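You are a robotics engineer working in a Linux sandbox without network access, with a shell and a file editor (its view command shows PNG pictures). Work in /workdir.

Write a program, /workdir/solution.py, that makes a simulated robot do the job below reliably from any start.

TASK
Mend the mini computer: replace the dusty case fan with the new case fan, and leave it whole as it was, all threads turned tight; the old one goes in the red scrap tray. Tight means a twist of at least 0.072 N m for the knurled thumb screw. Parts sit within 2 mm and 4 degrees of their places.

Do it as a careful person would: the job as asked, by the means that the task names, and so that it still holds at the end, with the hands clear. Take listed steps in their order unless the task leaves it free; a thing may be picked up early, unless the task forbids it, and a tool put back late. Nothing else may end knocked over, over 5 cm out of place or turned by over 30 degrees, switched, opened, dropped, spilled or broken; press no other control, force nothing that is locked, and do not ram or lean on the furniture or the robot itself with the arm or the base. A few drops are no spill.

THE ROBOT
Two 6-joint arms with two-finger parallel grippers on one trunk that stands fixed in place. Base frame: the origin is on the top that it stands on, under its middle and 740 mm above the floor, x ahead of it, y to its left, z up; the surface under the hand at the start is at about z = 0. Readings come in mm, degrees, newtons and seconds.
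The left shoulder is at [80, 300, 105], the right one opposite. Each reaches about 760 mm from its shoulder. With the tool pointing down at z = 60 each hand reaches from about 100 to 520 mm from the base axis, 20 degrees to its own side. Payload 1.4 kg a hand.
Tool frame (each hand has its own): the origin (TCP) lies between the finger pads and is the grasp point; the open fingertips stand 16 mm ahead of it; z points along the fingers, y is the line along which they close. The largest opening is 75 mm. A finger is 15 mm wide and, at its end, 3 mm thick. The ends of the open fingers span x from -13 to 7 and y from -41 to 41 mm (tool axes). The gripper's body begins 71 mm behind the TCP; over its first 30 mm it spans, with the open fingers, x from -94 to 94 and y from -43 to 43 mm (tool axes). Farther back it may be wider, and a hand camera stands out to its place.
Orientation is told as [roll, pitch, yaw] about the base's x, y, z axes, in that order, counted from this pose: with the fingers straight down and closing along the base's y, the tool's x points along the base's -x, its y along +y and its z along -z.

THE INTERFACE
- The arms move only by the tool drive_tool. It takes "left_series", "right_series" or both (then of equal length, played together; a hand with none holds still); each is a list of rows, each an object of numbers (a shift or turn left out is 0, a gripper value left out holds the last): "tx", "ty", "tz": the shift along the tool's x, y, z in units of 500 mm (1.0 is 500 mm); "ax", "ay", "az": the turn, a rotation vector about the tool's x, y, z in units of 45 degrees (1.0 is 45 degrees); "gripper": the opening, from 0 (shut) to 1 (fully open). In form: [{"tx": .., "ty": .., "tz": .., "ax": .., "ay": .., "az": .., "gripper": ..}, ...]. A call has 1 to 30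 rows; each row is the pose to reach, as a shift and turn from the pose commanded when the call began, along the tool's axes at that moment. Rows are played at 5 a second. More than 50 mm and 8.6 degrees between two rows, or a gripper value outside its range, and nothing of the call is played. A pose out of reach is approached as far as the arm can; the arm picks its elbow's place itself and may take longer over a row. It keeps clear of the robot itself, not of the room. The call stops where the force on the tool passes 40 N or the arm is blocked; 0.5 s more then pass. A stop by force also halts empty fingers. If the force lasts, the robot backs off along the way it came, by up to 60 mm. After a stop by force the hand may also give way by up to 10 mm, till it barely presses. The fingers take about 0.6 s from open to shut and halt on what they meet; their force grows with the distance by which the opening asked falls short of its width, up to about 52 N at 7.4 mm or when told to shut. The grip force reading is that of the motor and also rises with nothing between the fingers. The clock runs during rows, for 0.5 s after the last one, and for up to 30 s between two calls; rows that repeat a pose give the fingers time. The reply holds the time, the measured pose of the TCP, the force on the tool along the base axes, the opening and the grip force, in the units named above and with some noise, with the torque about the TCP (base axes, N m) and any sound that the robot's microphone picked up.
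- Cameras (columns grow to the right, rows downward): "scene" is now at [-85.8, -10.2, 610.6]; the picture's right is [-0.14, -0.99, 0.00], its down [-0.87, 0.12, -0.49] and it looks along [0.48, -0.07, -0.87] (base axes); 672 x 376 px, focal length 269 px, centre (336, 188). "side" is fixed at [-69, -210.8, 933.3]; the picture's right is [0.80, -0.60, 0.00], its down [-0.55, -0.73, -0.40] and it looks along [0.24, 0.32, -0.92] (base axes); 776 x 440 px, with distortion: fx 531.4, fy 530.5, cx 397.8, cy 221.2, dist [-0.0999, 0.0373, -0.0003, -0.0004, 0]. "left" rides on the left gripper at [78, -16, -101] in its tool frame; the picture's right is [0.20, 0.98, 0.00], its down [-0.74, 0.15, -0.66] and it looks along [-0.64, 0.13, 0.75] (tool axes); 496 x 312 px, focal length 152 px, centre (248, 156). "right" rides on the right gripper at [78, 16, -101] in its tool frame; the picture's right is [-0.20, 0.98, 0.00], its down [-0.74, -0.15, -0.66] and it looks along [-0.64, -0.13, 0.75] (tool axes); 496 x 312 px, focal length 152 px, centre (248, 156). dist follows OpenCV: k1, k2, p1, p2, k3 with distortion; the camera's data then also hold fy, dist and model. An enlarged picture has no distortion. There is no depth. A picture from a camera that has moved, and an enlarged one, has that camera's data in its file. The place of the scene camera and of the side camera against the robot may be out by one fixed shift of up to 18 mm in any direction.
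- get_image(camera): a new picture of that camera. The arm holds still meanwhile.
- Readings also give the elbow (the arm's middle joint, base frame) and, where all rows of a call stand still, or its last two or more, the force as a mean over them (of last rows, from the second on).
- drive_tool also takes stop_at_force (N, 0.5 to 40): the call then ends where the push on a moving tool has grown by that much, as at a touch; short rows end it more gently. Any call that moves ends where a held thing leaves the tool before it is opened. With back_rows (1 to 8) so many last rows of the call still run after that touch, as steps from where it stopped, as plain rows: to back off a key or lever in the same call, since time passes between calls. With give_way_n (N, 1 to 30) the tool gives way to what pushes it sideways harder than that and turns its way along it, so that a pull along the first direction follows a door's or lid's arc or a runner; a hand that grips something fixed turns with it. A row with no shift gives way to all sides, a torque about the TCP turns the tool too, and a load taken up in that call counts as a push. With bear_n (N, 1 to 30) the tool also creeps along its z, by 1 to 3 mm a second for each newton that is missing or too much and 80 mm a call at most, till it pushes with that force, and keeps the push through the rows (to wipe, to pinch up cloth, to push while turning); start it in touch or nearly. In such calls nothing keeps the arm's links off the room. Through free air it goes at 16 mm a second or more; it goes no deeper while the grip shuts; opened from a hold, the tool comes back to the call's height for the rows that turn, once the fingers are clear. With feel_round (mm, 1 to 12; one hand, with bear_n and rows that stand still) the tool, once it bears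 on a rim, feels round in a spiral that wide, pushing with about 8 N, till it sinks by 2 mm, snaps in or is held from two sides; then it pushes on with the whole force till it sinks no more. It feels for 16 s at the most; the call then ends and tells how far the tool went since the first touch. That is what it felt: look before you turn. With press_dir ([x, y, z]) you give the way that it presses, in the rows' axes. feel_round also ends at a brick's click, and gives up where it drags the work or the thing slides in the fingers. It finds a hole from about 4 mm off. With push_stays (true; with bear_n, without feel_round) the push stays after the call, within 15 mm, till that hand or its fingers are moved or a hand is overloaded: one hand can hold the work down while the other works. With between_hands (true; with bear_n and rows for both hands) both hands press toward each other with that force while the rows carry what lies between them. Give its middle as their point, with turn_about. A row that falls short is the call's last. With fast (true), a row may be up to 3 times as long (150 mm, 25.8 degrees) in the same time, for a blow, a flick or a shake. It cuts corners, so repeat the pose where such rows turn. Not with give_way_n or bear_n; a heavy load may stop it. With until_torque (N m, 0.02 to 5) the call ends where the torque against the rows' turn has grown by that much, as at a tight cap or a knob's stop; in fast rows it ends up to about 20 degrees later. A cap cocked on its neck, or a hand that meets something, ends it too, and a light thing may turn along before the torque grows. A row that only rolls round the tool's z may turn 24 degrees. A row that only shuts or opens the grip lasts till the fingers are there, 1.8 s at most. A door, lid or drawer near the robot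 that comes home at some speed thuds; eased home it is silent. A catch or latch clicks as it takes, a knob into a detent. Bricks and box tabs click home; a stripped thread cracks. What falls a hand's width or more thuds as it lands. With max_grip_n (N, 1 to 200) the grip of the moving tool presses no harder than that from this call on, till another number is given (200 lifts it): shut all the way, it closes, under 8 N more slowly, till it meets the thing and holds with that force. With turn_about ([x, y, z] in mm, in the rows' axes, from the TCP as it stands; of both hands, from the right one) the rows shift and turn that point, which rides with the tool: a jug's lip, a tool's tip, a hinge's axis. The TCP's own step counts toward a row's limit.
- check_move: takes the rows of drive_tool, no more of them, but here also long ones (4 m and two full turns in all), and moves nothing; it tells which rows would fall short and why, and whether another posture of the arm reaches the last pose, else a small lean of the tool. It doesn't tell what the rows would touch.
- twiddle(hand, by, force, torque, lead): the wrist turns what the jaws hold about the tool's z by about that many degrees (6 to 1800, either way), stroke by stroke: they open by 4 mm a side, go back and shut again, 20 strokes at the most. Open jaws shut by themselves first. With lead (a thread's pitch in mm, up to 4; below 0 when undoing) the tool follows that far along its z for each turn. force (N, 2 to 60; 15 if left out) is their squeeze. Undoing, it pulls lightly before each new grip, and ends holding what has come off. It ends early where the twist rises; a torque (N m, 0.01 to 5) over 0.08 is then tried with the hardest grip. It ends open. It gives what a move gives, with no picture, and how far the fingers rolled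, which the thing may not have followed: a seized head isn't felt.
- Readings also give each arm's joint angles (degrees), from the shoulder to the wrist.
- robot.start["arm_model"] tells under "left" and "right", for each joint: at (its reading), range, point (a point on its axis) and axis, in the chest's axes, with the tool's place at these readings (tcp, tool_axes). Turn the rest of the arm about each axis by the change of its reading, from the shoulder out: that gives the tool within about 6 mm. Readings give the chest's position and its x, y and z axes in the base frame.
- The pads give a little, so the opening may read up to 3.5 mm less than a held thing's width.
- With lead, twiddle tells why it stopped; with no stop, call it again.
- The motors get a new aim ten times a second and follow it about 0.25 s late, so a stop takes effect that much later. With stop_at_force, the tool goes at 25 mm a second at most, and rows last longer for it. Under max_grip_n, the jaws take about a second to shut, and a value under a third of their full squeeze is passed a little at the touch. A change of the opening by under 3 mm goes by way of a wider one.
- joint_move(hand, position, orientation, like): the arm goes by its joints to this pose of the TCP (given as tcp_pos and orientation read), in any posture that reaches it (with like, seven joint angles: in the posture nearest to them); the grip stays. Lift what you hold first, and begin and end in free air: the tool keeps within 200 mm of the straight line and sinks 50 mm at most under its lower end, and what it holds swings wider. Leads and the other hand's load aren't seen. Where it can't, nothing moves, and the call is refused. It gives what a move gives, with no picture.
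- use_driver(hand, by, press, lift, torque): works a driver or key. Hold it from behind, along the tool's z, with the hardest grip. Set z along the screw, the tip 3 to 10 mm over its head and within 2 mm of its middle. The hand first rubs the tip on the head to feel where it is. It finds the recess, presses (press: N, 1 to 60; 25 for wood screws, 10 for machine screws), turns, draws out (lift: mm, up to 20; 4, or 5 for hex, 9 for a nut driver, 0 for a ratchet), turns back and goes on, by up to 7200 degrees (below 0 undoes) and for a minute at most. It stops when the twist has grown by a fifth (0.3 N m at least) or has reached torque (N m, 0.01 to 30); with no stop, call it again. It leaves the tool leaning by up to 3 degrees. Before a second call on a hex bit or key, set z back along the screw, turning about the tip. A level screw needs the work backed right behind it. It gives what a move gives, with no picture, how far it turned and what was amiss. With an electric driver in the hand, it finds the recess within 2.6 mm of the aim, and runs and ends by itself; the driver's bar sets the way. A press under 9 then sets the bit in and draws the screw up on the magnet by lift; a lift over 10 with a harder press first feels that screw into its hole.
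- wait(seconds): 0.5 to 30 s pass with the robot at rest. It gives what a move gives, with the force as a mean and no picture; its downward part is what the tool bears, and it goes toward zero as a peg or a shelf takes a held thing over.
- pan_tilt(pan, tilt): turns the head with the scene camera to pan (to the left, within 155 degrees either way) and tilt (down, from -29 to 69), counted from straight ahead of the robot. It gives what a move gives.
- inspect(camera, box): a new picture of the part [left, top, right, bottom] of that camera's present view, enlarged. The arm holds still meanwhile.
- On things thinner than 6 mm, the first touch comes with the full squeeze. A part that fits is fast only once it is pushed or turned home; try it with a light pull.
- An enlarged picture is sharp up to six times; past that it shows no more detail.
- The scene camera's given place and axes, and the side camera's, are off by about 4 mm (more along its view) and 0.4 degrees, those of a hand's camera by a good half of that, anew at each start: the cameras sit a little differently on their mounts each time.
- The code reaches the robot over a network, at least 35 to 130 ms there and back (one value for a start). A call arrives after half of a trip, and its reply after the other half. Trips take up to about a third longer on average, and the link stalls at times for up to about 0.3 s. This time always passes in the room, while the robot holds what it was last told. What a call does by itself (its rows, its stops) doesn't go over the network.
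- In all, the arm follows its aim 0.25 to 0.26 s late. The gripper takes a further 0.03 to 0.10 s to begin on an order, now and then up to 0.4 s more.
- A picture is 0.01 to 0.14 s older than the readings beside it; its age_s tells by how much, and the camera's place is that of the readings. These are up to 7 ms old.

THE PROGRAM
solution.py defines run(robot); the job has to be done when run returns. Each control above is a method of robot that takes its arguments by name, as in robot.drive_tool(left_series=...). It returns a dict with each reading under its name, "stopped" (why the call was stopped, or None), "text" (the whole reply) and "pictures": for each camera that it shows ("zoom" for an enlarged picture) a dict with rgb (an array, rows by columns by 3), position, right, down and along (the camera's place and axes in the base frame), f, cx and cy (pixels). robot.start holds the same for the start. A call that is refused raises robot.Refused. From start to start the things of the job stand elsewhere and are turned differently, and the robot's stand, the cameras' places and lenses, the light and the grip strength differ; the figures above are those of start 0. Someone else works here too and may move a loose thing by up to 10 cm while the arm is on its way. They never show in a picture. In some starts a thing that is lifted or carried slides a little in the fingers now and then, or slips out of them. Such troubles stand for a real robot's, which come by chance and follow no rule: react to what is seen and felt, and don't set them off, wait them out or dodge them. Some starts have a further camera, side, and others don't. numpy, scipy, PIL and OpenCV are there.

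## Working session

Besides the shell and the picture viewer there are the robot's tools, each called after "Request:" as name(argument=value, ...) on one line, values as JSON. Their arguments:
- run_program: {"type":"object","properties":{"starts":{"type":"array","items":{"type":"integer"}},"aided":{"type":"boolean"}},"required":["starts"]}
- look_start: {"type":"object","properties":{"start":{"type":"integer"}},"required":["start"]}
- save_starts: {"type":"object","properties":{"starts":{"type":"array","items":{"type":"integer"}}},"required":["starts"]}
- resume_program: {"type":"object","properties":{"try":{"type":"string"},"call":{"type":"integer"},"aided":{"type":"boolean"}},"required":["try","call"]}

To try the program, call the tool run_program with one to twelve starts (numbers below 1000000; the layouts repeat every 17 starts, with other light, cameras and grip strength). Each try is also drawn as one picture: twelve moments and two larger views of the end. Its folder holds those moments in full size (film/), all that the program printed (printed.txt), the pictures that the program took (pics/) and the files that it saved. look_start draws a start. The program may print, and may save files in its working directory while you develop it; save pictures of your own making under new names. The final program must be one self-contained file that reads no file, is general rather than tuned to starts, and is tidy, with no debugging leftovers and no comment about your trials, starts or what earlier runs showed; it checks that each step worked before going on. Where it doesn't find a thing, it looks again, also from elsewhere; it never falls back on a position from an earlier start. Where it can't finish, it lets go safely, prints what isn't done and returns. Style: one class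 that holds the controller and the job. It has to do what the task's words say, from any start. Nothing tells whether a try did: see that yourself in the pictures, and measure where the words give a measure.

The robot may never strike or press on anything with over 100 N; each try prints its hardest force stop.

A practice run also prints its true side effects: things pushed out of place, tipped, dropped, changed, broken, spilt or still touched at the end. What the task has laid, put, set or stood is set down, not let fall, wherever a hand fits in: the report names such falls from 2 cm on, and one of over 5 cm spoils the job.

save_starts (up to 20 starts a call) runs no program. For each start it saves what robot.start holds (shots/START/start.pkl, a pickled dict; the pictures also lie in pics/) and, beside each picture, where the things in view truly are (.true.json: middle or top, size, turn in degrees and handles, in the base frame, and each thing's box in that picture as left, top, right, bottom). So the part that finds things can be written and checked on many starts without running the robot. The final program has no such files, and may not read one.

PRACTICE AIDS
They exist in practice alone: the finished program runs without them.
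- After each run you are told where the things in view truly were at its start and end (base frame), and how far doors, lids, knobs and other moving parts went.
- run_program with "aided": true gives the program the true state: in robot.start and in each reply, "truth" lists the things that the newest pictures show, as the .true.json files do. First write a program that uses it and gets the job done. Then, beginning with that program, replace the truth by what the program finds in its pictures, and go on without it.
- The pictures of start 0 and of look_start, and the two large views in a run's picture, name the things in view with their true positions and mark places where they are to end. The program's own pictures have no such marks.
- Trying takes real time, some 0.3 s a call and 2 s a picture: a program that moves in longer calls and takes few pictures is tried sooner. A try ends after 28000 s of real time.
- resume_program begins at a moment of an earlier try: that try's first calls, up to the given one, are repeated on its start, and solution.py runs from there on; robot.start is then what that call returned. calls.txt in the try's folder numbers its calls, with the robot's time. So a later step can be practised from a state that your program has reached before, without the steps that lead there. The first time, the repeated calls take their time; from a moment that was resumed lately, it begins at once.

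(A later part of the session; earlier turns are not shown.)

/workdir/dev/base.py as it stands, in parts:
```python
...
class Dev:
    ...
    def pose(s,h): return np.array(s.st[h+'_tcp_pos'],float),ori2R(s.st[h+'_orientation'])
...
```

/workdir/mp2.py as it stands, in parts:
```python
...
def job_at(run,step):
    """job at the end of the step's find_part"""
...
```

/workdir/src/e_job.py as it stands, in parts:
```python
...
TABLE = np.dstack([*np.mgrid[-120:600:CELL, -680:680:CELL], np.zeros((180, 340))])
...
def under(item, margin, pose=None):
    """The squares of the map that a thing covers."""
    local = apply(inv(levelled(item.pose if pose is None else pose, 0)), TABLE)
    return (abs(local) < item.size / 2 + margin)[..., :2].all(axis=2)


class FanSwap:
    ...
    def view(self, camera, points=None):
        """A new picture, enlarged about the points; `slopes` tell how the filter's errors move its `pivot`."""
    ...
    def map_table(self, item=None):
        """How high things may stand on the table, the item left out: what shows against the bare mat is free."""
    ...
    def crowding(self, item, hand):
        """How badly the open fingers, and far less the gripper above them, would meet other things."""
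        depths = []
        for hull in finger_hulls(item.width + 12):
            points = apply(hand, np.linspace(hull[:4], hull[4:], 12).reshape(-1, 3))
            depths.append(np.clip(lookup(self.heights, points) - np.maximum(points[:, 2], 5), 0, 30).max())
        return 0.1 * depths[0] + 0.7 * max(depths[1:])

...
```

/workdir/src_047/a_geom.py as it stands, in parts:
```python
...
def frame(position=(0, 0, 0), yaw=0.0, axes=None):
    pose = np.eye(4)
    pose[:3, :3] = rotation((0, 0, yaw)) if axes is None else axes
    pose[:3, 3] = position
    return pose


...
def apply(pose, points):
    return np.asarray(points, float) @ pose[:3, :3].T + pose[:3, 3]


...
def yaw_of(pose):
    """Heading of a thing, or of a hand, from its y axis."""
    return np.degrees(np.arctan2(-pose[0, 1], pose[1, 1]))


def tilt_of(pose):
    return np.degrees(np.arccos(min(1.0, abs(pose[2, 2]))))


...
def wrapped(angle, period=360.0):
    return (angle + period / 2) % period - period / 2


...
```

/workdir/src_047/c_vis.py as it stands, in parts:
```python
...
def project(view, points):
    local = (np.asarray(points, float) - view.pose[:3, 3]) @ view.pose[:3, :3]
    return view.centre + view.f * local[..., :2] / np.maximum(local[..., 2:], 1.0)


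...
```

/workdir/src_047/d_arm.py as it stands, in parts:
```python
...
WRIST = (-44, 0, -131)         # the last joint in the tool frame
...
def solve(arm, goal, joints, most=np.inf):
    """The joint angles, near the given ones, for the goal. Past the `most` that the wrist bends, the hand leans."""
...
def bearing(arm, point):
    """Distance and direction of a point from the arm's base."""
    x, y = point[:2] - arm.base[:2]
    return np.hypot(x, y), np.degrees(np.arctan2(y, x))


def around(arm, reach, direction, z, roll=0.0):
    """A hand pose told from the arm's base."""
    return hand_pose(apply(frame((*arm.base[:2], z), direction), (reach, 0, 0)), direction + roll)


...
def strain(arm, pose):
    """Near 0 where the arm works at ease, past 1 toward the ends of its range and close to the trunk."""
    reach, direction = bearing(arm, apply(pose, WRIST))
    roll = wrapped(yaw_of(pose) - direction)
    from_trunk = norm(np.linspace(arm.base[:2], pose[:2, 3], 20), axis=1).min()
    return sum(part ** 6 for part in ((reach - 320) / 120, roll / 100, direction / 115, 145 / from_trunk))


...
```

```bash
cd /workdir && ./L 047_start75/ | grep -E "STEP|HOLDS|plan|RAISED" | tail -32; cat runs/047_start75/printed.txt; grep -m2 TRUTH runs/047_start75/log.txt; for r in 046_start58 046_start75 044_start58 044_start75 043_start75 045_start7; do echo $r; ./L $r/ | grep -A8 "STEP 6" | grep -E "fit .* new fan"; ./L $r/ | sed -n '/STEP 6/,/STEP 7/p' | grep -E "HOLDS|plan|RAISED"; done
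```

```text
 213 492 STEP 3 take out the drive bridge
 234 504 HOLDS l y-90 t0:0.0; l y-90 t20:6.7; l y-90 t20:6.8;
 270 504 plan -> [left,(0.0,0.0,22.5 y-90.0 t0.0),(424.0,392.0,0.0 y180.0 t0.0)] from (237.0,138.1,41.9 y2.6 t0.6) strain 0.0 0.2
 300 568 STEP 4 take out the air duct
 321 580 HOLDS l y-0 t0:0.0; l y-0 t20:6.8; r y180 t0:6.8;
 327 580 plan -> [left,(0.0,0.0,19.5 y-0.0 t0.0),(120.0,40.0,0.0 y-90.0 t0.0)] from (256.8,150.8,29.3 y2.2 t0.3) strain 0.0 2.4
 354 632 STEP 5 put the dusty fan in the scrap tray
 385 647 HOLDS l y-0 t0:0.1; l y-90 t0:1.9; r y180 t0:5.2; l y-0 t20:6.7; l y-0 t20:7.1;
 391 647 plan -> [left,(0.0,0.0,19.5 y-0.0 t0.0),(227.2,-61.9,4.0 y2.2 t0.0)] from (226.1,149.3,19.9 y2.2 t0.1) strain 0.1 0.6
 424 708 STEP 6 fit the new fan
 468 724 HOLDS l y-0 t20:14.5; l y180 t20:19.7;
 468 724 plan -> None
 516 724 plan -> None
 592 724 plan -> [left,(-4.4,0.0,18.7 y-0.0 t20.0),(504.0,360.0,0.0 y-90.0 t0.0)] from (7.8,135.2,-0.7 y-36.0 t0.5) strain 5.8 2.5
 613 797 RAISED glide RuntimeError('the left arm fell short')
 639 800 plan -> [left,(-3.1,0.0,17.7 y-0.1 t20.5),(504.0,360.0,0.0 y-90.0 t0.0)] from (483.9,353.4,28.5 y-90.3 t4.0) strain 1.9 2.5
 673 833 HOLDS l y-0 t0:1.9; l y180 t0:2.4; l y90 t20:7.7; l y180 t20:8.5; l y90 t0:8.8;
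 691 833 plan -> [left,(0.0,0.0,19.5 y180.0 t0.0),(225.6,149.3,20.5 y-177.7 t0.2)] from (504.3,362.3,-2.1 y-89.9 t0.1) strain 2.4 0.1
 694 851 RAISED pick RuntimeError('the left arm fell short')
 696 854 RAISED survey RuntimeError("the left arm's way is barred: out of reach")
 699 857 RAISED glide RuntimeError("the left arm's way is barred: out of reach")
 701 860 RAISED survey RuntimeError("the left arm's way is barred: out of reach")
 704 864 RAISED glide RuntimeError("the left arm's way is barred: out of reach")
 707 867 RAISED glide RuntimeError("the left arm's way is barred: out of reach")
 710 871 RAISED glide RuntimeError("the left arm's way is barred: out of reach")
 710 871 STEP 7 fit the air duct
 713 874 RAISED glide RuntimeError("the left arm's way is barred: out of reach")
 716 878 RAISED glide RuntimeError("the left arm's way is barred: out of reach")
 719 881 RAISED glide RuntimeError("the left arm's way is barred: out of reach")
 722 885 RAISED glide RuntimeError("the left arm's way is barred: out of reach")
 725 888 RAISED glide RuntimeError("the left arm's way is barred: out of reach")
 728 892 RAISED glide RuntimeError("the left arm's way is barred: out of reach")
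Trouble: the left arm fell short.
Trouble: the left arm fell short.
Trouble: the left arm's way is barred: out of reach.
Trouble: the left arm's way is barred: out of reach.
Trouble: the left arm's way is barred: out of reach.
Trouble: the left arm's way is barred: out of reach.
Trouble: the left arm's way is barred: out of reach.
Trouble: the left arm's way is barred: out of reach.
Trouble: the left arm's way is barred: out of reach.
Trouble: the left arm's way is barred: out of reach.
Trouble: the left arm's way is barred: out of reach.
Trouble: the left arm's way is barred: out of reach.
Trouble: the left arm's way is barred: out of reach.
Trouble: the left arm's way is barred: out of reach.
Trouble: the left arm's way is barred: out of reach.
Trouble: the left arm's way is barred: out of reach.
Not done: fit the new fan; fit the air duct; fit the drive bridge; fit the lid; tighten the thumb screw; look the work over.
  67    164    TRUTH new[24, 137, 5]y52; lid[265, 130, 63]y-90; screw[206, 71, 63]y-90; compu[265, 130, 29]y-90; tray[240, -70, 15]y-90
  72    180    TRUTH new[24, 137, 5]y52; lid[265, 130, 63]y-90; screw[206, 71, 63]y88; compu[265, 130, 29]y-90; tray[240, -70, 15]y-90
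046_start58
 491 701 STEP 6 fit the new fan
 550 717 HOLDS l y-0 t20:18.4; l y180 t20:25.6; l y-0 t35:25.3; l y180 t0:25.1;
 556 717 plan -> [left,(-4.4,0.0,18.7 y-0.0 t20.0),(225.4,148.5,20.4 y2.4 t0.2)] from (7.4,135.8,-1.1 y-36.0 t1.0) strain 5.7 0.4
 706 717 plan -> [left,(0.0,0.0,19.5 y180.0 t0.0),(24.0,136.0,0.0 y-0.0 t0.0)] from (7.4,135.8,-1.1 y-36.0 t1.0) strain 8.1 4.7
 772 806 HOLDS l y180 t0:10.8; l y180 t20:16.6; l y-0 t20:20.1;
 790 806 plan -> [left,(0.0,0.0,19.5 y180.0 t0.0),(225.4,148.5,20.3 y92.4 t0.2)] from (22.5,138.6,0.1 y0.0 t0.2) strain 4.8 0.1
 797 828 RAISED pick RuntimeError('the new fan is not where it was')
 865 846 HOLDS l y-0 t20:25.1; l y-90 t35:21.1;
 877 846 plan -> [left,(0.0,7.5,17.1 y-90.0 t35.0),(225.4,148.5,20.3 y92.4 t0.2)] from (-28.6,121.7,-0.8 y-5.5 t0.4) strain 9.4 1.4
1030 846 plan -> [left,(0.0,7.5,17.1 y-90.0 t35.0),(-8.0,136.0,0.0 y-0.0 t0.0)] from (-28.6,121.7,-0.8 y-5.5 t0.4) strain 9.4 15.5
1061 934 RAISED survey RuntimeError('the left arm fell short')
1119 936 HOLDS l y-0 t0:19.2; l y-90 t20:16.0; l y180 t20:18.4; l y-0 t20:25.8;
1131 936 plan -> [left,(0.0,4.4,18.7 y-90.0 t20.0),(225.5,148.5,20.3 y92.4 t0.2)] from (-5.8,139.6,-0.4 y-2.1 t0.3) strain 6.3 0.4
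1260 936 plan -> [left,(0.0,0.0,19.5 y-0.0 t0.0),(120.0,168.0,0.0 y-0.0 t0.0)] from (-5.8,139.6,-0.4 y-2.1 t0.3) strain 7.2 4.3
1354 1012 HOLDS l y-0 t0:24.0; l y-90 t20:24.4; l y-0 t20:21.7; l y-0 t35:26.0;
1360 1012 plan -> [left,(4.4,0.0,18.7 y-0.0 t20.0),(225.5,148.6,20.3 y2.4 t0.1)] from (121.9,168.0,-1.1 y0.3 t0.2) strain 1.0 0.0
1360 1012 plan -> None
1415 1012 plan -> [left,(4.4,0.0,18.7 y-0.0 t20.0),(-8.0,504.0,0.0 y90.0 t0.0)] from (121.9,168.0,-1.1 y0.3 t0.2) strain 1.0 0.5
1423 1044 RAISED glide RuntimeError("the left arm's way is barred: stopped in row 3 (left hand): the force on the tool passed its limit at 53 N (the readings are from after the stop); the commanded pose is now 
1498 1059 HOLDS l y-0 t0:24.0; l y-90 t20:30.5; l y-0 t20:24.7; l y-0 t35:26.0;
1504 1059 plan -> [left,(0.0,0.0,19.5 y-0.0 t0.0),(225.2,148.1,20.2 y2.5 t0.1)] from (122.0,168.1,-1.5 y0.4 t0.4) strain 4.0 0.1
1512 1084 RAISED pick RuntimeError('the fingers did not get the new fan')
1585 1099 HOLDS l y-90 t20:24.4; l y-0 t0:27.0; l y-0 t20:24.7; l y-0 t35:26.0;
1603 1099 plan -> [left,(4.4,0.0,18.7 y-0.0 t20.0),(225.2,148.1,20.2 y2.5 t0.1)] from (121.9,168.0,-1.1 y0.3 t0.1) strain 1.0 0.0
1603 1099 plan -> None
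1711 1099 plan -> [left,(-0.0,-4.4,18.7 y-90.0 t20.0),(-8.0,520.0,0.0 y180.0 t0.0)] from (121.9,168.0,-1.1 y0.3 t0.1) strain 0.4 0.5
1723 1140 RAISED glide RuntimeError("the left arm's way is barred: stopped in row 3 (left hand): the force on the tool passed its limit at 48 N (the readings are from after the stop); the commanded pose is now 
1798 1154 HOLDS l y-0 t0:27.0; l y-90 t20:33.4; l y-0 t20:24.7; l y-0 t35:26.0;
1804 1154 plan -> [left,(4.4,0.0,18.7 y-0.0 t20.0),(225.4,148.1,20.2 y2.6 t0.1)] from (121.9,168.1,-1.3 y0.3 t0.2) strain 1.0 0.0
1804 1154 plan -> None
1863 1154 plan -> [left,(4.4,0.0,18.7 y-0.0 t20.0),(-8.0,504.0,0.0 y90.0 t0.0)] from (121.9,168.1,-1.3 y0.3 t0.2) strain 1.0 0.5
1869 1186 RAISED glide RuntimeError("the left arm's way is barred: stopped in row 8 (left hand): the force on the tool passed its limit at 40 N (the readings are from after the stop); the commanded pose is now 
1952 1199 HOLDS l y-0 t0:27.0; l y-90 t20:27.4; l y-0 t35:26.0; l y-0 t20:27.7; l y-90 t35:37.9;
1970 1199 plan -> [left,(0.0,0.0,19.5 y-0.0 t0.0),(225.4,148.1,20.2 y2.6 t0.1)] from (121.9,168.0,-1.2 y0.3 t0.3) strain 4.0 0.1
1980 1228 RAISED pick RuntimeError('the fingers did not get the new fan')
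2060 1242 HOLDS l y-90 t20:27.4; l y-0 t35:26.0; l y-0 t0:30.0; l y-0 t20:27.7; l y-90 t35:37.9;
2090 1242 plan -> [left,(4.4,0.0,18.7 y-0.0 t20.0),(225.5,148.1,20.1 y2.6 t0.1)] from (121.9,168.0,-1.3 y0.3 t0.1) strain 1.0 0.0
2090 1242 plan -> None
2122 1242 plan -> [left,(7.5,0.0,17.1 y-0.0 t35.0),(8.0,536.0,0.0 y90.0 t0.0)] from (121.9,168.0,-1.3 y0.3 t0.1) strain 0.4 0.4
2128 1275 RAISED glide RuntimeError("the left arm's way is barred: stopped in row 7 (left hand): the force on the tool passed its limit at 65 N (the readings are from after the stop); the commanded pose is now 
046_start75
 452 694 STEP 6 fit the new fan
 460 711 fit 460 scene new fan r9 share 0.43 hits 77/272 (9.4,134.0,-0.0 y-35.7 t0.7) d [-15.2 1.9 0.5 -0. 0.5 2.3] 0.4s
 513 711 HOLDS l y-0 t20:18.5; l y180 t20:25.7; l y-0 t35:25.4; l y180 t0:25.2;
 519 711 plan -> [left,(-4.4,0.0,18.7 y-0.0 t20.0),(225.8,148.8,20.6 y2.8 t0.2)] from (7.8,135.3,-0.6 y-35.9 t0.5) strain 5.8 0.4
 661 711 plan -> [left,(0.0,0.0,19.5 y180.0 t0.0),(24.0,136.0,0.0 y-0.0 t0.0)] from (7.8,135.3,-0.6 y-35.9 t0.5) strain 8.2 4.7
 736 814 HOLDS l y180 t20:16.6; l y-0 t20:26.3; l y180 t0:28.0;
 770 814 plan -> [left,(-4.4,0.0,18.7 y-0.0 t20.0),(225.8,148.9,20.6 y2.8 t0.2)] from (22.8,140.9,0.3 y-0.3 t0.2) strain 7.7 0.4
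 821 814 plan -> None
2372 814 plan -> [left,(-4.4,0.0,18.7 y180.0 t20.0),(24.0,136.0,0.0 y-0.0 t0.0)] from (22.8,140.9,0.3 y-0.3 t0.2) strain 4.0 4.0
2436 1120 HOLDS l y180 t0:10.8; l y180 t20:19.6; l y-0 t20:19.8;
2457 1120 plan -> [left,(0.0,0.0,19.5 y180.0 t0.0),(225.8,148.9,20.5 y92.8 t0.2)] from (26.0,136.8,0.2 y-0.7 t0.3) strain 4.8 0.1
2464 1147 RAISED pick RuntimeError('the new fan is not where it was')
2525 1164 HOLDS
2525 1164 plan -> None
2525 1164 plan -> None
2525 1164 plan -> None
2525 1164 RAISED build_in RuntimeError('no hand can take the new fan to its place')
2578 1164 HOLDS
2578 1164 plan -> None
2578 1164 plan -> None
2578 1164 plan -> None
2578 1164 RAISED build_in RuntimeError('no hand can take the new fan to its place')
2631 1164 HOLDS
2631 1164 plan -> None
2631 1164 plan -> None
2631 1164 plan -> None
2631 1164 RAISED build_in RuntimeError('no hand can take the new fan to its place')
2684 1164 HOLDS
2684 1164 plan -> None
2684 1164 plan -> None
2684 1164 plan -> None
2684 1164 RAISED build_in RuntimeError('no hand can take the new fan to its place')
2737 1164 HOLDS
2737 1164 plan -> None
2737 1164 plan -> None
2737 1164 plan -> None
2737 1164 RAISED build_in RuntimeError('no hand can take the new fan to its place')
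2790 1164 HOLDS
2790 1164 plan -> None
2790 1164 plan -> None
2790 1164 plan -> None
2790 1164 RAISED build_in RuntimeError('no hand can take the new fan to its place')
2843 1164 HOLDS
2843 1164 plan -> None
2843 1164 plan -> None
2843 1164 plan -> None
2843 1164 RAISED build_in RuntimeError('no hand can take the new fan to its place')
044_start58
 403 692 STEP 6 fit the new fan
 411 708 fit 411 scene new fan r9 share 0.28 hits 50/272 (17.4,148.4,-1.8 y53.6 t0.5) d [-3.3 -0.5 -1.1 -0.8 -0.8 1.9] 0.4s
 434 708 plan -> [left,(-0.0,-4.4,18.7 y90.0 t20.0),(225.9,147.9,20.6 y-87.7 t0.2)]
 437 708 plan -> [left,(-0.0,-4.4,18.7 y90.0 t20.0),(56.0,120.0,0.0 y90.0 t0.0)]
 443 736 RAISED glide RuntimeError('the left arm did not arrive: out of reach')
 448 759 RAISED survey RuntimeError('the left arm did not arrive: it fell short')
 472 759 plan -> [left,(0.0,4.4,18.7 y-90.0 t20.0),(225.9,148.0,20.5 y92.3 t0.2)]
 480 759 plan -> [left,(-0.0,-4.4,18.7 y90.0 t20.0),(56.0,120.0,0.0 y90.0 t0.0)]
 486 784 RAISED glide RuntimeError('the left arm did not arrive: out of reach')
 491 807 RAISED survey RuntimeError('the left arm did not arrive: it fell short')
 515 807 plan -> [left,(0.0,4.4,18.7 y-90.0 t20.0),(225.9,148.0,20.5 y92.3 t0.2)]
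 521 807 plan -> [left,(0.0,4.4,18.7 y-90.0 t20.0),(24.0,136.0,0.0 y90.0 t0.0)]
 584 873 plan -> [left,(4.4,-0.0,18.7 y180.0 t20.0),(225.9,148.0,20.5 y-177.7 t0.2)]
 762 873 plan -> [left,(4.4,-0.0,18.7 y180.0 t20.0),(-24.0,120.0,0.0 y90.0 t0.0)]
 767 912 RAISED glide RuntimeError('the left arm did not arrive: stopped in row 8 (left hand): the force on the tool passed its limit at 48 N (the readings are from after the stop); the commanded pose is now th
 800 928 plan -> [left,(0.0,4.4,18.7 y-90.0 t20.0),(225.9,148.0,20.4 y92.3 t0.2)]
 981 928 plan -> [left,(0.0,4.4,18.7 y90.0 t20.0),(24.0,136.0,0.0 y90.0 t0.0)]
1041 1016 plan -> [left,(0.0,0.0,19.5 y90.0 t0.0),(226.0,148.0,20.4 y-87.7 t0.2)]
044_start75
 387 680 STEP 6 fit the new fan
 395 696 fit 395 scene new fan r9 share 0.40 hits 72/272 (10.1,133.9,0.1 y-36.1 t0.2) d [-14.3 1.9 0.1 -0.1 -0.4 2.] 0.4s
 418 696 plan -> [left,(4.4,-0.0,18.7 y180.0 t20.0),(226.5,148.6,20.6 y-177.4 t0.2)]
 421 696 plan -> [left,(4.4,-0.0,18.7 y180.0 t20.0),(56.0,120.0,0.0 y-0.0 t0.0)]
 427 726 RAISED glide RuntimeError('the left arm did not arrive: out of reach')
 432 750 RAISED survey RuntimeError('the left arm did not arrive: it fell short')
 458 750 plan -> [left,(4.4,-0.0,18.7 y180.0 t20.0),(226.5,148.6,20.6 y-177.4 t0.2)]
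 461 750 plan -> [left,(4.4,-0.0,18.7 y180.0 t20.0),(56.0,120.0,0.0 y-0.0 t0.0)]
 467 779 RAISED glide RuntimeError('the left arm did not arrive: out of reach')
 472 803 RAISED survey RuntimeError('the left arm did not arrive: it fell short')
 496 803 plan -> [left,(-4.4,0.0,18.7 y-0.0 t20.0),(226.5,148.6,20.5 y2.6 t0.2)]
 503 803 plan -> [left,(-4.4,0.0,18.7 y-0.0 t20.0),(24.0,136.0,0.0 y-0.0 t0.0)]
 560 867 plan -> [left,(0.0,0.0,19.5 y180.0 t0.0),(226.5,148.6,20.5 y-177.4 t0.2)]
043_start75
 444 772 STEP 6 fit the new fan
 452 789 fit 452 scene new fan r9 share 0.93 hits 167/272 (8.8,135.3,-0.8 y-36.0 t0.4) d [-15.5 3. -0.5 0. -0.1 2.2] 0.4s
 485 789 plan -> [left,(4.4,-0.0,18.7 y180.0 t20.0),(226.9,148.5,20.4 y-177.2 t0.2)]
 486 789 plan -> [left,(4.4,-0.0,18.7 y180.0 t20.0),(24.0,136.0,0.0 y-0.0 t0.0)]
 489 809 RAISED pick RuntimeError('the left arm did not arrive: out of reach')
 528 818 plan -> [left,(4.4,-0.0,18.7 y180.0 t20.0),(227.0,148.6,20.3 y-177.2 t0.1)]
 529 818 plan -> [left,(4.4,-0.0,18.7 y180.0 t20.0),(24.0,136.0,0.0 y-0.0 t0.0)]
 533 843 RAISED pick RuntimeError('the left arm did not arrive: stopped in row 6 (left hand): the force on the tool passed its limit at 200 N (the readings are from after the stop); the commanded pose is now th
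 572 852 plan -> [left,(4.4,-0.0,18.7 y180.0 t20.0),(226.9,148.5,20.3 y-177.2 t0.1)]
 573 852 plan -> [left,(4.4,-0.0,18.7 y180.0 t20.0),(24.0,136.0,0.0 y-0.0 t0.0)]
 576 872 RAISED pick RuntimeError('the left arm did not arrive: stopped in row 7 (left hand): the force on the tool passed its limit at 41 N (the readings are from after the stop); the commanded pose is now the
 614 881 plan -> [left,(0.0,0.0,19.5 y-0.0 t0.0),(227.0,148.6,20.3 y2.8 t0.1)]
 617 898 RAISED pick RuntimeError('the left arm did not arrive: stopped in row 5 (left hand): the force on the tool passed its limit at 62 N (the readings are from after the stop); the commanded pose is now the
 656 907 plan -> [left,(4.4,-0.0,18.7 y180.0 t20.0),(227.0,148.5,20.3 y-177.2 t0.1)]
 657 907 plan -> [left,(4.4,-0.0,18.7 y180.0 t20.0),(24.0,136.0,0.0 y-0.0 t0.0)]
 660 925 RAISED pick RuntimeError('the left arm did not arrive: out of reach')
 699 934 plan -> [left,(0.0,0.0,19.5 y180.0 t0.0),(227.0,148.5,20.3 y-177.2 t0.1)]
 706 983 RAISED pick RuntimeError('the left arm did not arrive: out of reach')
 707 985 RAISED survey RuntimeError('the left arm did not arrive: out of reach')
 708 986 RAISED survey RuntimeError('the left arm did not arrive: out of reach')
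045_start7awk: fatal: cannot open file `/workdir/runs/045_start7//log.txt' for reading: No such file or directory
awk: fatal: cannot open file `/workdir/runs/045_start7//log.txt' for reading: No such file or directory
```

```bash
cd /workdir && cat > t30.py <<'EOF'
from mp2 import *
ims=[]
for a,p in (('047_start58',frame((7.7,135.6,-0.4),54.1)),('047_start75',frame((7.8,135.2,-0.7),-36)),('046_start58',frame((7.4,135.8,-1.1),-36))):
    j,item=job_at(a+'/',6); item.pose=p; j.map_table(item); H=j.heights
    im=cv2.applyColorMap(np.clip(H*1.8,0,255).astype(np.uint8),cv2.COLORMAP_JET); im[H==0]=255; im[under(item,0)]=(0,0,0)
    im=cv2.resize(im[5:125,140:275][::-1,::-1],None,fx=4,fy=4,interpolation=cv2.INTER_NEAREST)
    v=j.view(); px=project(v,cv2.resize(TABLE[5:125,140:275],None,fx=4,fy=4))[::-1,::-1].astype(np.float32); ims+=[im,cv2.remap(np.ascontiguousarray(v.rgb[...,::-1]),np.ascontiguousarray(px),None,cv2.INTER_LINEAR)]
    print(a,item.pose[:3,3],yaw_of(item.pose))
    arm=j.arms['left']
    for c,g in sorted(((strain(arm,item.pose@g)+j.crowding(item,item.pose@g)+tilt_of(g)/3,g) for g in item.grips),key=lambda o:o[0])[:12]:
        q=solve(arm,item.pose@g,solve(arm,around(arm,200,-100,100,0),arm.links))
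        print(f'{c:.1f} y{yaw_of(g):.0f} t{tilt_of(g):.0f} {g[:2,3].round(1)} roll{wrapped(yaw_of(item.pose@g)-bearing(arm,item.pose[:3,3])[1]):.0f} s{strain(arm,item.pose@g):.1f} c{j.crowding(item,item.pose@g):.1f}', apply(item.pose@g,WRIST).round())
cv2.imwrite('pics/m.png',np.vstack([np.hstack(ims[k:k+2]) for k in range(0,4,2)]))
EOF
python t30.py
```

```text
047_start58 [  7.7 135.6  -0.4] 54.099999999999994
3.4 y-90 t0 [0. 0.] roll72 s3.4 c0.0 [ 43. 110. 150.]
8.8 y-90 t20 [-0.  -4.4] roll72 s2.2 c0.0 [ 81.  82. 126.]
12.7 y-90 t20 [0.  4.4] roll72 s6.1 c0.0 [  1. 140. 156.]
13.2 y180 t20 [ 4.4 -0. ] roll-18 s6.5 c0.0 [ 12. 142. 156.]
13.8 y90 t20 [-0.  -4.4] roll-108 s7.2 c0.0 [ 14. 131. 156.]
18.4 y90 t35 [-0.  -7.5] roll-108 s6.8 c0.0 [ 45. 108. 149.]
22.0 y-90 t35 [-0.  -7.5] roll72 s2.0 c8.3 [104.  66.  99.]
22.7 y-90 t35 [0.  7.5] roll72 s8.0 c3.0 [-30. 163. 149.]
26.8 y180 t0 [0. 0.] roll-18 s2.8 c24.0 [-18. 100. 150.]
29.5 y180 t35 [ 7.5 -0. ] roll-18 s17.8 c0.0 [ 35. 173. 149.]
30.1 y-0 t20 [-4.4  0. ] roll162 s23.4 c0.0 [  3. 129. 156.]
31.3 y-0 t0 [0. 0.] roll162 s31.3 c0.0 [ 34. 171. 150.]
047_start75 [  7.8 135.2  -0.7] -36.0
3.4 y-0 t0 [0. 0.] roll72 s3.4 c0.0 [ 43. 109. 150.]
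8.9 y-0 t20 [4.4 0. ] roll72 s2.2 c0.0 [ 81.  82. 126.]
12.7 y-0 t20 [-4.4  0. ] roll72 s6.0 c0.0 [  1. 140. 156.]
13.2 y-90 t20 [0.  4.4] roll-18 s6.5 c0.0 [ 12. 142. 156.]
13.8 y180 t20 [ 4.4 -0. ] roll-108 s7.1 c0.0 [ 14. 131. 156.]
18.4 y180 t35 [ 7.5 -0. ] roll-108 s6.8 c0.0 [ 45. 108. 149.]
21.2 y-0 t35 [7.5 0. ] roll72 s2.0 c7.6 [104.  65.  99.]
22.6 y-0 t35 [-7.5  0. ] roll72 s8.0 c3.0 [-30. 163. 149.]
26.8 y-90 t0 [0. 0.] roll-18 s2.8 c24.0 [-18. 100. 150.]
29.2 y-90 t35 [0.  7.5] roll-18 s17.6 c0.0 [ 35. 173. 149.]
30.0 y90 t20 [-0.  -4.4] roll162 s23.3 c0.0 [  3. 129. 156.]
31.0 y90 t0 [0. 0.] roll162 s31.0 c0.0 [ 34. 171. 150.]
046_start58 [  7.4 135.8  -1.1] -36.0
3.4 y-0 t0 [0. 0.] roll72 s3.4 c0.0 [ 43. 110. 149.]
8.8 y-0 t20 [4.4 0. ] roll72 s2.2 c0.0 [ 81.  83. 126.]
12.7 y-0 t20 [-4.4  0. ] roll72 s6.1 c0.0 [  1. 140. 156.]
13.2 y-90 t20 [0.  4.4] roll-18 s6.6 c0.0 [ 12. 142. 156.]
13.8 y180 t20 [ 4.4 -0. ] roll-108 s7.2 c0.0 [ 14. 131. 156.]
18.4 y180 t35 [ 7.5 -0. ] roll-108 s6.7 c0.0 [ 45. 108. 149.]
22.5 y-0 t35 [7.5 0. ] roll72 s2.0 c8.8 [103.  66.  98.]
22.7 y-0 t35 [-7.5  0. ] roll72 s8.0 c3.0 [-30. 163. 149.]
26.8 y-90 t0 [0. 0.] roll-18 s2.8 c24.0 [-18. 100. 149.]
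29.5 y-90 t35 [0.  7.5] roll-18 s17.8 c0.0 [ 35. 173. 149.]
30.1 y90 t20 [-0.  -4.4] roll162 s23.4 c0.0 [  3. 129. 156.]
31.3 y90 t0 [0. 0.] roll162 s31.3 c0.0 [ 33. 171. 149.]
```

View /workdir/pics/m.png

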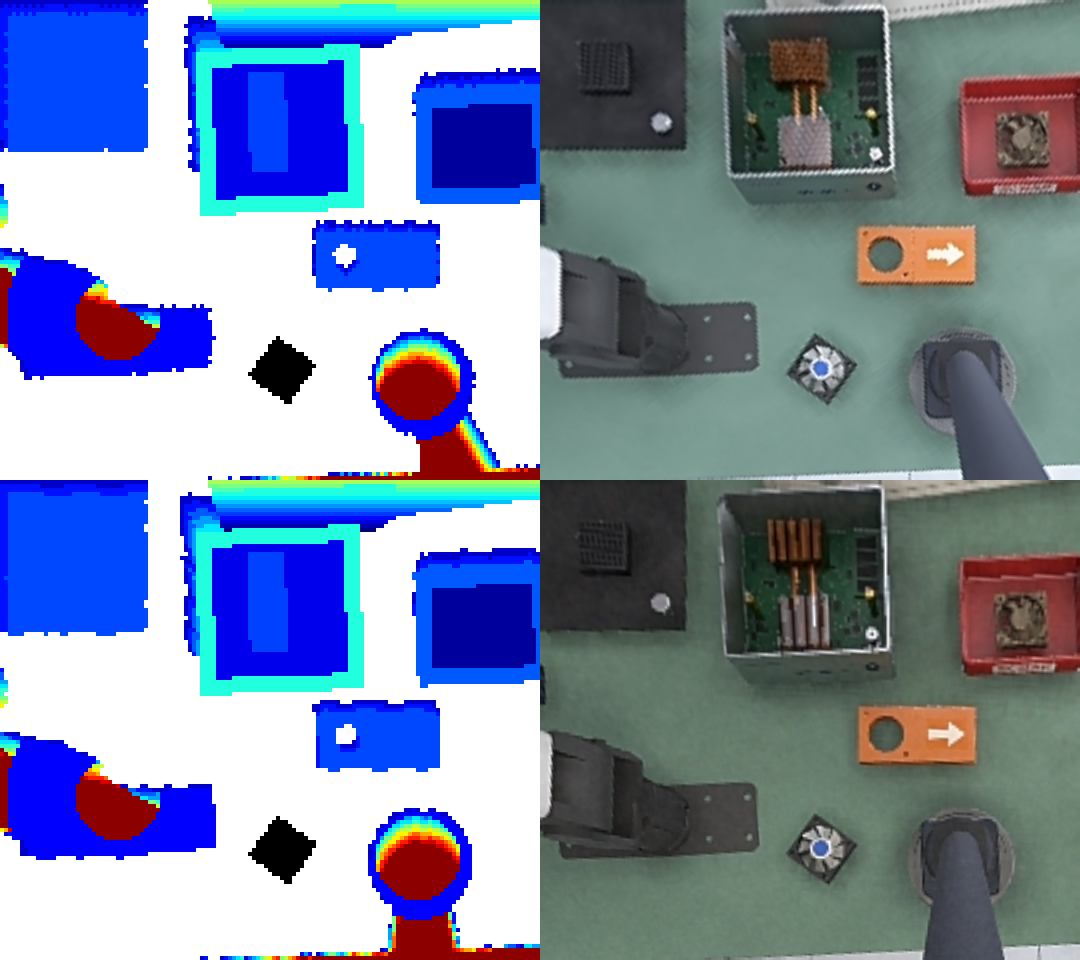

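```bash
cd /workdir && for r in 047_start58 047_start75; do ./L $r/ | grep -A1 "left computer" | grep learn | tail -1; done; V=1 ./L 047_start75/ 606 700 | grep -v "\. check" | grep -E "BIGMISS| \. |RAISED" | head -50; grep -h BIGMISS runs/04[3-7]*/log.txt | sed -E 's/ +/ /g; s/\[ /[/g' | awk '{print}' | grep -v "^ *[0-9] " | wc -l
```

```text
 606 780 . l 4 {'stop_at_force': 22} [-9.0,112.1,36.1] F [0.4,-0.3,-3.2] Tz -0.04 o 49.1 
 607 781 . l 4 {'stop_at_force': 22} [-9.7,111.0,42.8] F [1.3,1.3,-3.0] Tz -0.02 o 49.1 
 608 783 . l 4 {'stop_at_force': 22} [-8.6,111.6,48.7] F [0.6,0.4,-3.3] Tz -0.03 o 49.1 
 609 784 . l 3 {'stop_at_force': 22} [-8.4,112.1,52.0] F [-0.1,-0.4,-2.8] Tz -0.01 o 49.1 
 611 791 . l 30 [350.7,246.5,107.2] F [-4.6,-0.1,-2.3] Tz 0.06 o 49.1 
 612 795 . l 15 [548.2,351.8,95.6] F [-11.1,-2.5,-6.0] Tz 0.01 o 49.1 
 612 795 BIGMISS [17.09 4.61 0.77 0.78 -3.85 -0.02] joints [-0.19 0.29 -0.22 -3.9 0.26 -0.26] [-7.53 44.26 49.39 79.6 71.02 -102.24]
 613 797 . l 8 [513.8,339.7,53.6] F [8.9,2.8,0.7] Tz -0.03 o 49.1 
 613 797 BIGMISS [-19.08 -5.41 -3.5 -0.8 3.96 -0.31] joints [0.26 -0.69 1.82 2.92 -0.3 -0.05] [-7.09 42.97 60.73 77.84 70.44 -102.16]
 613 797 RAISED glide RuntimeError('the left arm fell short')
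 614 798 . l 2 {'max_grip_n': 25} [513.8,339.7,53.7] F [9.9,2.8,1.6] Tz -0.06 o 49.1 
 615 800 . l 7 [514.8,340.2,68.9] F [0.6,0.2,-1.5] Tz -0.02 o 49.1 
 615 800 BIGMISS [1.75 0.15 3.58 0.06 -0.65 0.04] joints [-0. -0.28 -0.33 -0.06 -0.03 0.05] [-7.09 42.67 57.83 80.38 70.42 -102.11]
 640 806 . l 9 [531.3,349.4,67.6] F [2.6,-0.8,1.3] Tz -0.02 o 49.1 
 641 807 . l 4 {'stop_at_force': 22} [529.5,349.3,58.0] F [10.7,2.3,1.5] Tz -0.07 o 49.1 
 642 809 . l 4 {'stop_at_force': 22} [530.3,347.8,55.9] F [-4.2,-1.2,-0.2] Tz 0.04 o 49.1 
 643 810 . l 4 {'stop_at_force': 22} [530.3,346.3,47.3] F [6.6,1.7,0.9] Tz 0.0 o 49.1 
 644 812 . l 4 {'stop_at_force': 22} [530.5,345.2,42.0] F [-1.7,1.3,-1.3] Tz 0.01 o 49.1 
 645 813 . l 4 {'stop_at_force': 22} [531.2,347.8,36.7] F [3.2,-0.6,2.0] Tz 0.06 o 49.1 
 646 814 . l 4 {'stop_at_force': 22} [530.9,347.3,31.7] F [-6.1,-0.9,-1.6] Tz 0.04 o 49.1 
 647 816 . l 4 {'stop_at_force': 22} [531.7,346.9,26.6] F [7.7,2.2,6.4] Tz 0.01 o 49.1 
 648 817 . l 4 {'stop_at_force': 22} [532.1,346.2,25.6] F [5.7,0.7,11.3] Tz 0.02 o 49.1 
 649 819 . l 5 [531.1,346.3,28.1] F [-7.5,-1.3,-1.4] Tz -0.01 o 49.1 
 650 820 . l 2 [529.6,346.4,26.7] F [4.3,0.7,0.2] Tz -0.01 o 58.9 
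 651 822 . l 9 [530.4,345.7,78.0] F [-6.0,-0.2,-1.3] Tz -0.01 o 58.9 
 652 829 . l 30 [201.3,565.3,195.8] F [-1.0,-3.2,-2.3] Tz -0.06 o 58.9 
 653 833 . l 15 [56.7,648.3,194.3] F [-0.5,-6.8,-3.9] Tz -0.04 o 58.9 
 653 833 BIGMISS [-4.6 -4.54 2.53 -0.58 0.61 0.2] joints [-0.44 -0.32 -0.18 1.07 0.54 -0.36] [-89.53 19.25 64.94 84.57 91.46 -1.39]
 692 841 . l 2 [56.2,648.4,194.1] F [-0.3,-3.5,-1.3] Tz -0.01 o 60.8 
 693 848 . l 30 [448.6,407.4,198.4] F [-7.3,-2.7,-5.4] Tz -0.04 o 60.8 
 694 851 . l 15 [551.8,353.2,115.2] F [-3.8,-0.4,-2.7] Tz 0.07 o 60.8 
 694 851 BIGMISS [22.6 7.37 1.29 1.65 -5.05 -0.11] joints [-0.14 0.57 -0.77 -5.07 0.63 -0.35] [-10.76 45.37 43.88 78.43 91.41 75.32]
 694 851 RAISED pick RuntimeError('the left arm fell short')
 695 852 . l 30 [571.0,357.3,139.8] F [-15.0,-3.6,-10.2] Tz 0.0 o 60.8 !! left hand out of reach,approached as far as the arm can: row 2 (row 2: joint 4 at its end (1 is at the shoulder); short by 29.0 mm and 3
 695 852 BIGMISS [508.23 -295.19 -51.9 -6.68 -17.94 -3.64] joints [78.34 26.47 -26.99 -5.81 0.49 76.38] [-10.76 46.04 38.12 77.69 91.41 75.35]
 696 854 . l 5 [538.3,352.4,111.6] F [8.4,2.5,-1.2] Tz 0.03 o 60.8 
 696 854 BIGMISS [-12.61 -2.37 -4.29 -0.46 2.48 -0.02] joints [0. -1.2 2.74 0.97 0.01 -0.02] [-10.76 44.17 46.63 79.4 91.42 75.31]
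 696 854 RAISED survey RuntimeError("the left arm's way is barred: out of reach")
 697 855 . l 2 [538.4,351.3,111.3] F [7.9,1.8,-2.3] Tz 0.02 o 67.1 
 698 856 . l 5 [529.1,350.3,109.6] F [8.0,1.8,-1.7] Tz 0.03 o 67.1 !! left hand out of reach,approached as far as the arm can: row 1 (row 1: joint 4 at its end (1 is at the shoulder); short by 5.0 mm and 2.0 de
 698 856 BIGMISS [-8.64 -1.64 -6.2 -0.27 1.42 -0.] joints [0. -1.54 3.97 -0.98 0. -0.] [-10.76 42.95 49.04 79.76 91.42 75.31]
 699 857 . l 5 [535.3,350.8,111.8] F [-12.9,-2.2,-7.5] Tz 0.0 o 67.1 
 699 857 RAISED glide RuntimeError("the left arm's way is barred: out of reach")
 700 858 . l 30 [540.7,352.2,122.3] F [-9.2,-1.5,-6.7] Tz 0.04 o 67.1 !! left hand out of reach,approached as far as the arm can: row 1 (row 1: joint 4 at its end (1 is at the shoulder); short by 13.0 mm and 0.
 700 858 BIGMISS [478.07 -300.88 -70.38 -8.1 -11.31 -3.08] joints [78.34 23.63 -19. -4.17 0.5 76.33] [-10.76 43.2 46.11 79.33 91.42 75.31]
173
```

```bash
cd /workdir && for d in runs/04[3-7]*; do [ -f $d/log.txt ] && grep -H BIGMISS $d/log.txt | sed -E 's/ +/ /g; s/\[ /[/g' | awk '$2>8' | head -3; done | cut -c1-200; python - <<'EOF'
import pickle,glob
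s=pickle.load(open(sorted(glob.glob('/workdir/shots/*/start.pkl'))[0],'rb'))
print(s['arm_model']['left']); print(s['text'])
EOF
```

```text
runs/044_start58/log.txt: 42 91 BIGMISS [-1.19 -9.95 13.62 -1.95 -0.03 0.66] joints [0.8 0.11 -3.38 2.02 -1.49 1.48] [38.89 -2.31 102.45 78.59 88.51 1.48]
runs/044_start58/log.txt: 441 733 BIGMISS [2.14 3.57 -0.92 0.86 -0.41 2.76] joints [-0.07 -0.39 0.44 0.03 0.03 2.83] [103.68 -17.57 121.13 80.03 72.28 -114.8 ]
runs/044_start58/log.txt: 443 736 BIGMISS [-0.21 2.99 19.46 1.43 -0.36 2.77] joints [0.45 -0.86 -4.01 5.37 -0.14 3.36] [103.68 -15.63 131.71 66.97 72.93 -114.8 ]
runs/044_start65/log.txt: 38 81 BIGMISS [3.43 -1.44 4.58 -0.6 0.13 0.93] joints [-0.69 0.26 -1.47 0.73 -0.38 0.25] [63.86 18.85 80.31 80.37 89.63 0.25]
runs/044_start65/log.txt: 40 87 BIGMISS [-0.62 3.24 -4.7 0.58 -0.26 -0.87] joints [0.18 -0.42 1.67 -0.74 0.33 -0.72] [77.68 15.04 88.87 72.7 90.53 -70.44]
runs/044_start65/log.txt: 244 543 BIGMISS [3.76 4.91 -1.69 0.33 0.05 0.41] joints [-0.76 -0.47 1.11 -0.31 0.05 -0.36] [69.42 25.63 75.56 75.13 89.98 -22.86]
runs/044_start66/log.txt: 30 63 BIGMISS [-2.91 -1.3 3.39 -0.6 0.14 -0.16] joints [0.35 -0.43 -0.27 0.22 -0.38 0.19] [64.9 20.09 78.87 80.55 89.63 0.18]
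runs/044_start66/log.txt: 57 146 BIGMISS [-2.36 -2.23 -2.94 -0.76 -0.46 0.09] joints [0.72 -0.3 0.79 -0.13 0.81 0.62] [56.44 -6.48 114.72 71.45 88.82 80.14]
runs/044_start66/log.txt: 186 454 BIGMISS [-1.3 -0.69 -4.7 -0.38 -0.03 0.07] joints [0.24 0.04 1. -0.76 0.25 0.17] [54.49 15.26 91.98 72.52 88.19 54.61]
runs/044_start75/log.txt: 26 58 BIGMISS [2.38 -8.8 17.24 -2.14 -0.2 0.93] joints [0.02 0.38 -4.53 2.61 -1.5 0.97] [40.18 0.65 98.65 79.15 88.51 0.98]
runs/044_start75/log.txt: 38 100 BIGMISS [-3.43 0.3 1.99 0.42 0.28 0.34] joints [0.36 -0.49 0.19 0.02 -0.42 0.01] [67.32 22.41 76.03 81.29 89.58 0.01]
runs/044_start75/log.txt: 153 428 BIGMISS [-3.78 1.09 -0.52 -0.26 0.44 0.23] joints [-0.4 0.53 -0.61 0.34 0.4 -0.25] [-89.14 20.96 62.98 85.34 91.29 -0.81]
runs/046_start55/log.txt: 12 33 BIGMISS [-1.76 3.95 -0.64 0.57 0.61 -0.31] joints [-0.02 -0.43 0.73 0.25 0.66 0.19] [-92.01 15.77 71.99 83.75 90.66 0.2 ]
runs/046_start55/log.txt: 129 372 BIGMISS [1.34 -3.79 -3.28 -0.64 -0.37 -0.02] joints [-0.25 -0.18 0.86 -0.39 0.69 -0.22] [52.86 9.02 99.07 72.87 92.03 82.29]
runs/046_start55/log.txt: 510 741 BIGMISS [-3.18 2.89 0.22 0.39 0.71 -0.43] joints [-0.21 -0.28 0.32 0.32 0.75 0.11] [-92.39 14.48 72.73 83.82 92.07 0.62]
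runs/046_start58/log.txt: 170 450 BIGMISS [-3.99 0.05 1.37 -0.14 0.39 0.31] joints [-0.46 0.29 -0.73 0.58 0.35 -0.23] [-89.58 19.45 64.44 84.08 91.06 -1.14]
runs/046_start58/log.txt: 495 717 BIGMISS [-0.23 -4.42 -0.8 -0.8 0.25 -0.05] joints [0.09 -0.33 0.62 0.51 0.24 -0.01] [-89.22 19.21 65.67 84.01 91.07 -1.19]
runs/046_start58/log.txt:1048 907 BIGMISS [-4.6 -4.27 3.23 -1.12 1.81 0.45] joints [-0.2 -0.22 0.06 -1.6 -0.45 0.68] [127.55 -46.57 149.74 39.02 109.63 29.25]
runs/046_start59/log.txt: 365 602 BIGMISS [-2.74 2.61 -1.63 0.43 -0.03 0.02] joints [0.14 -0.58 1.05 -0.21 0.36 0.15] [40.26 10.64 96.32 70.55 89.9 42.43]
runs/046_start65/log.txt: 526 667 BIGMISS [-1.41 3.75 -0.89 0.71 0.26 0.09] joints [-0.28 -0.11 0.38 0.11 0.64 -0.24] [9.71 9.48 90.99 75.87 91.68 3.9 ]
runs/046_start66/log.txt: 63 159 BIGMISS [-1.67 -1.88 -3.86 -0.75 -0.14 0.07] joints [0.45 0.02 0.77 -0.26 0.54 0.37] [56.16 -6.2 114.64 71.4 88.54 80.06]
runs/046_start75/log.txt: 126 354 BIGMISS [-3.28 -2.61 1.33 -0.36 0.43 0.03] joints [-0.32 -0.17 -0.09 0.62 0.35 -0.36] [-89.1 19.1 65.05 84.12 91.28 -1.16]
runs/046_start75/log.txt: 666 766 BIGMISS [1.64 2.74 -2.45 0.35 0.06 -0. ] joints [-0.16 -0.52 0.78 -0.01 -0.27 -0.14] [125.02 -24.34 126.73 72.13 90.55 -94.87]
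runs/047_start31/log.txt: 133 353 BIGMISS [-0.73 3.96 -0.12 0.57 -0.11 -0.02] joints [-0.21 -0.36 0.5 0.43 -0.1 -0.18] [-94.43 13.84 74.44 83.93 90.23 -2.6 ]
runs/047_start31/log.txt: 213 465 BIGMISS [-23.26 180.51 -38.06 -2.16 -0.13 1.25] joints [41.5 -5.67 14.26 -8.57 -0.16 40.3 ] [20.27 -3.33 112.69 73.99 90.16 18.75]
runs/047_start31/log.txt: 214 469 BIGMISS [5.27 3.85 0.21 0.19 -0.08 -1.24] joints [-0.45 1.04 -1.46 0.23 -0.1 0.79] [52.13 19.38 89.27 74.22 89.89 51.27]
runs/047_start58/log.txt: 14 38 BIGMISS [-3.4 2.39 0.35 0.46 0.81 0.46] joints [-0.14 -0.09 0.05 0.47 0.72 -0.73] [-92.15 16.12 71.34 83.97 90.73 -0.73]
runs/047_start58/log.txt: 709 827 BIGMISS [19.6 3.43 1.7 0.95 -4.67 -0.07] joints [0.05 -0.07 0.35 -5.04 0.07 -0.04] [-10.52 45.7 43.18 78.46 90.78 75.76]
runs/047_start58/log.txt: 710 828 BIGMISS [513.07 -297.82 -30.46 -7.07 -21.22 -3.5 ] joints [78.52 25.28 -28.88 -5.85 -0.33 77.17] [-10.66 44.76 36.27 77.65 90.49 76.09]
runs/047_start65/log.txt: 53 125 BIGMISS [0.74 -0.21 4.44 0.01 -0.37 -0.19] joints [0.01 -0.1 -0.92 0.84 0.32 0.2 ] [62.11 9.91 91.67 78.25 90.32 0.2 ]
runs/047_start65/log.txt: 145 393 BIGMISS [-0.56 -1.84 -3.53 -0.49 -0.11 0.03] joints [0.11 -0.02 0.8 -0.44 0.38 0.1 ] [53.39 -3.92 113.18 74.75 90.36 77.37]
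runs/047_start65/log.txt: 209 477 BIGMISS [-1.37 -2.31 -3.86 -0.79 -0.06 -0.01] joints [0.19 -0.01 0.93 -0.33 0.51 0.24] [52.78 18.14 88.6 77.51 90.46 50.22]
runs/047_start66/log.txt: 140 376 BIGMISS [-0.92 -0.54 -3.91 -0.55 -0.15 0.14] joints [0.41 0.21 0.63 -0.48 0.44 0.26] [56.09 -5.99 114.58 71.28 88.34 79.99]
runs/047_start66/log.txt: 346 593 BIGMISS [-1.18 -3.09 -3.57 -0.19 -0.15 -0.09] joints [-0.03 -0.65 1.64 -0.92 0.24 0.05] [54.16 17.73 88.41 73.33 88.1 54.68]
runs/047_start66/log.txt: 698 942 BIGMISS [3.01 -2.34 -1.45 -0.29 -0.29 -0.21] joints [-0.46 0.01 0.26 -0.2 0.4 -0.25] [53.82 15.61 90.79 73.54 88.3 54.42]
runs/047_start73/log.txt: 57 137 BIGMISS [-1.08 -4.12 -1.94 -0.68 0.2 -0.13] joints [-0.36 -0.2 0.6 0.16 0.45 -0.2 ] [36.07 -6.82 115.77 75.32 90.08 77.83]
runs/047_start73/log.txt: 596 804 BIGMISS [2.23 -2.27 -2.51 -0.56 -0.39 -0.13] joints [-0.37 0.09 0.44 -0.24 0.63 -0.2 ] [60.4 -11.93 120.1 75.16 90.04 60.85]
runs/047_start73/log.txt: 607 819 BIGMISS [-115.55 -38.79 -1.83 0.19 -0.7 -0.84] joints [10.94 -24.06 28.31 -5.06 -0.34 11.79] [52.41 -2.91 116.07 69.95 88.85 52.54]
runs/047_start75/log.txt: 58 153 BIGMISS [1.77 3.22 -1.79 0.22 -0.04 0.1 ] joints [-0.51 -0.32 0.72 -0.21 0.06 -0.42] [70.8 -2.22 109.99 66.38 90.77 -81.75]
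runs/047_start75/log.txt: 136 370 BIGMISS [-3.11 -3.28 0.86 -0.35 0.43 0.14] joints [-0.29 -0.39 0.33 0.42 0.39 -0.23] [-89.1 18.81 65.54 83.92 91.32 -0.96]
runs/047_start75/log.txt: 141 383 BIGMISS [2.56 1.78 -3. 0.26 0.09 0.26] joints [-0.63 0.15 0.52 -0.39 -0.04 -0.36] [71.14 -2.06 109.6 66.22 90.86 -81.41]
{'at': [0.34, 4.04, 0.0, 97.98, 77.51, 89.57, 0.71], 'range': [[-148.0, 173.0], [-88.0, 118.0], [0.0, 0.0], [2.0, 175.0], [-88.0, 88.0], [2.0, 178.0], [-118.0, 118.0]], 'point': [[60.0, 300.0, -40.9], [80.0, 299.9, 0.0], [80.0, 299.9, 0.0], [98.6, 299.7, 263.4], [350.7, 298.3, 271.1], [390.8, 298.0, 197.4], [351.6, 298.0, 161.8]], 'axis': [[0.0, 0.0, -1.0], [0.0059, 1.0, 0.0], [0.0, 0.0, 0.0], [0.0059, 1.0, 0.0], [0.0059, 1.0, 0.0], [1.0, -0.0059, 0.0084], [-0.0083, 0.0075, 0.9999]], 'slides': [False, False, False, False, False, False, False], 'tcp': [308.7, 296.7, 30.4], 'tool_axes': [[-0.9999, -0.0065, -0.0083], [-0.0065, 1.0, -0.0076], [0.0083, -0.0075, -0.9999]]}
clock: 0.0
left_tcp_pos: [308.8, 296.9, 135.3]
left_orientation: [-0.4, -0.5, 0.4]
left_force: [-0.5, -0.5, -0.4]
left_wrist_torque: [-0.02, 0.01, 0.01]
left_opening: 75.1
left_grip_force: 0.0
left_joint angles: [0.3, 4.0, 0.0, 98.0, 77.5, 89.6, 0.7]
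left_elbow: [99.1, 299.8, 368.0]
right_tcp_pos: [399.4, -296.7, 130.7]
right_orientation: [0.4, -0.4, -0.3]
right_force: [-0.1, 0.3, -0.7]
right_wrist_torque: [-0.03, -0.02, 0.0]
right_opening: 75.1
right_grip_force: 0.1
right_joint angles: [0.3, 24.9, 0.0, 72.8, 82.0, 89.6, 0.6]
right_elbow: [191.0, -299.0, 345.0]
chest position: [0.1, 0.0, 104.8]
chest axes: [[1.0, 0.0, 0.0], [0.0, 1.0, 0.0], [0.0, 0.0, 1.0]]
head pan, tilt: [-7.8, 61.0]
```

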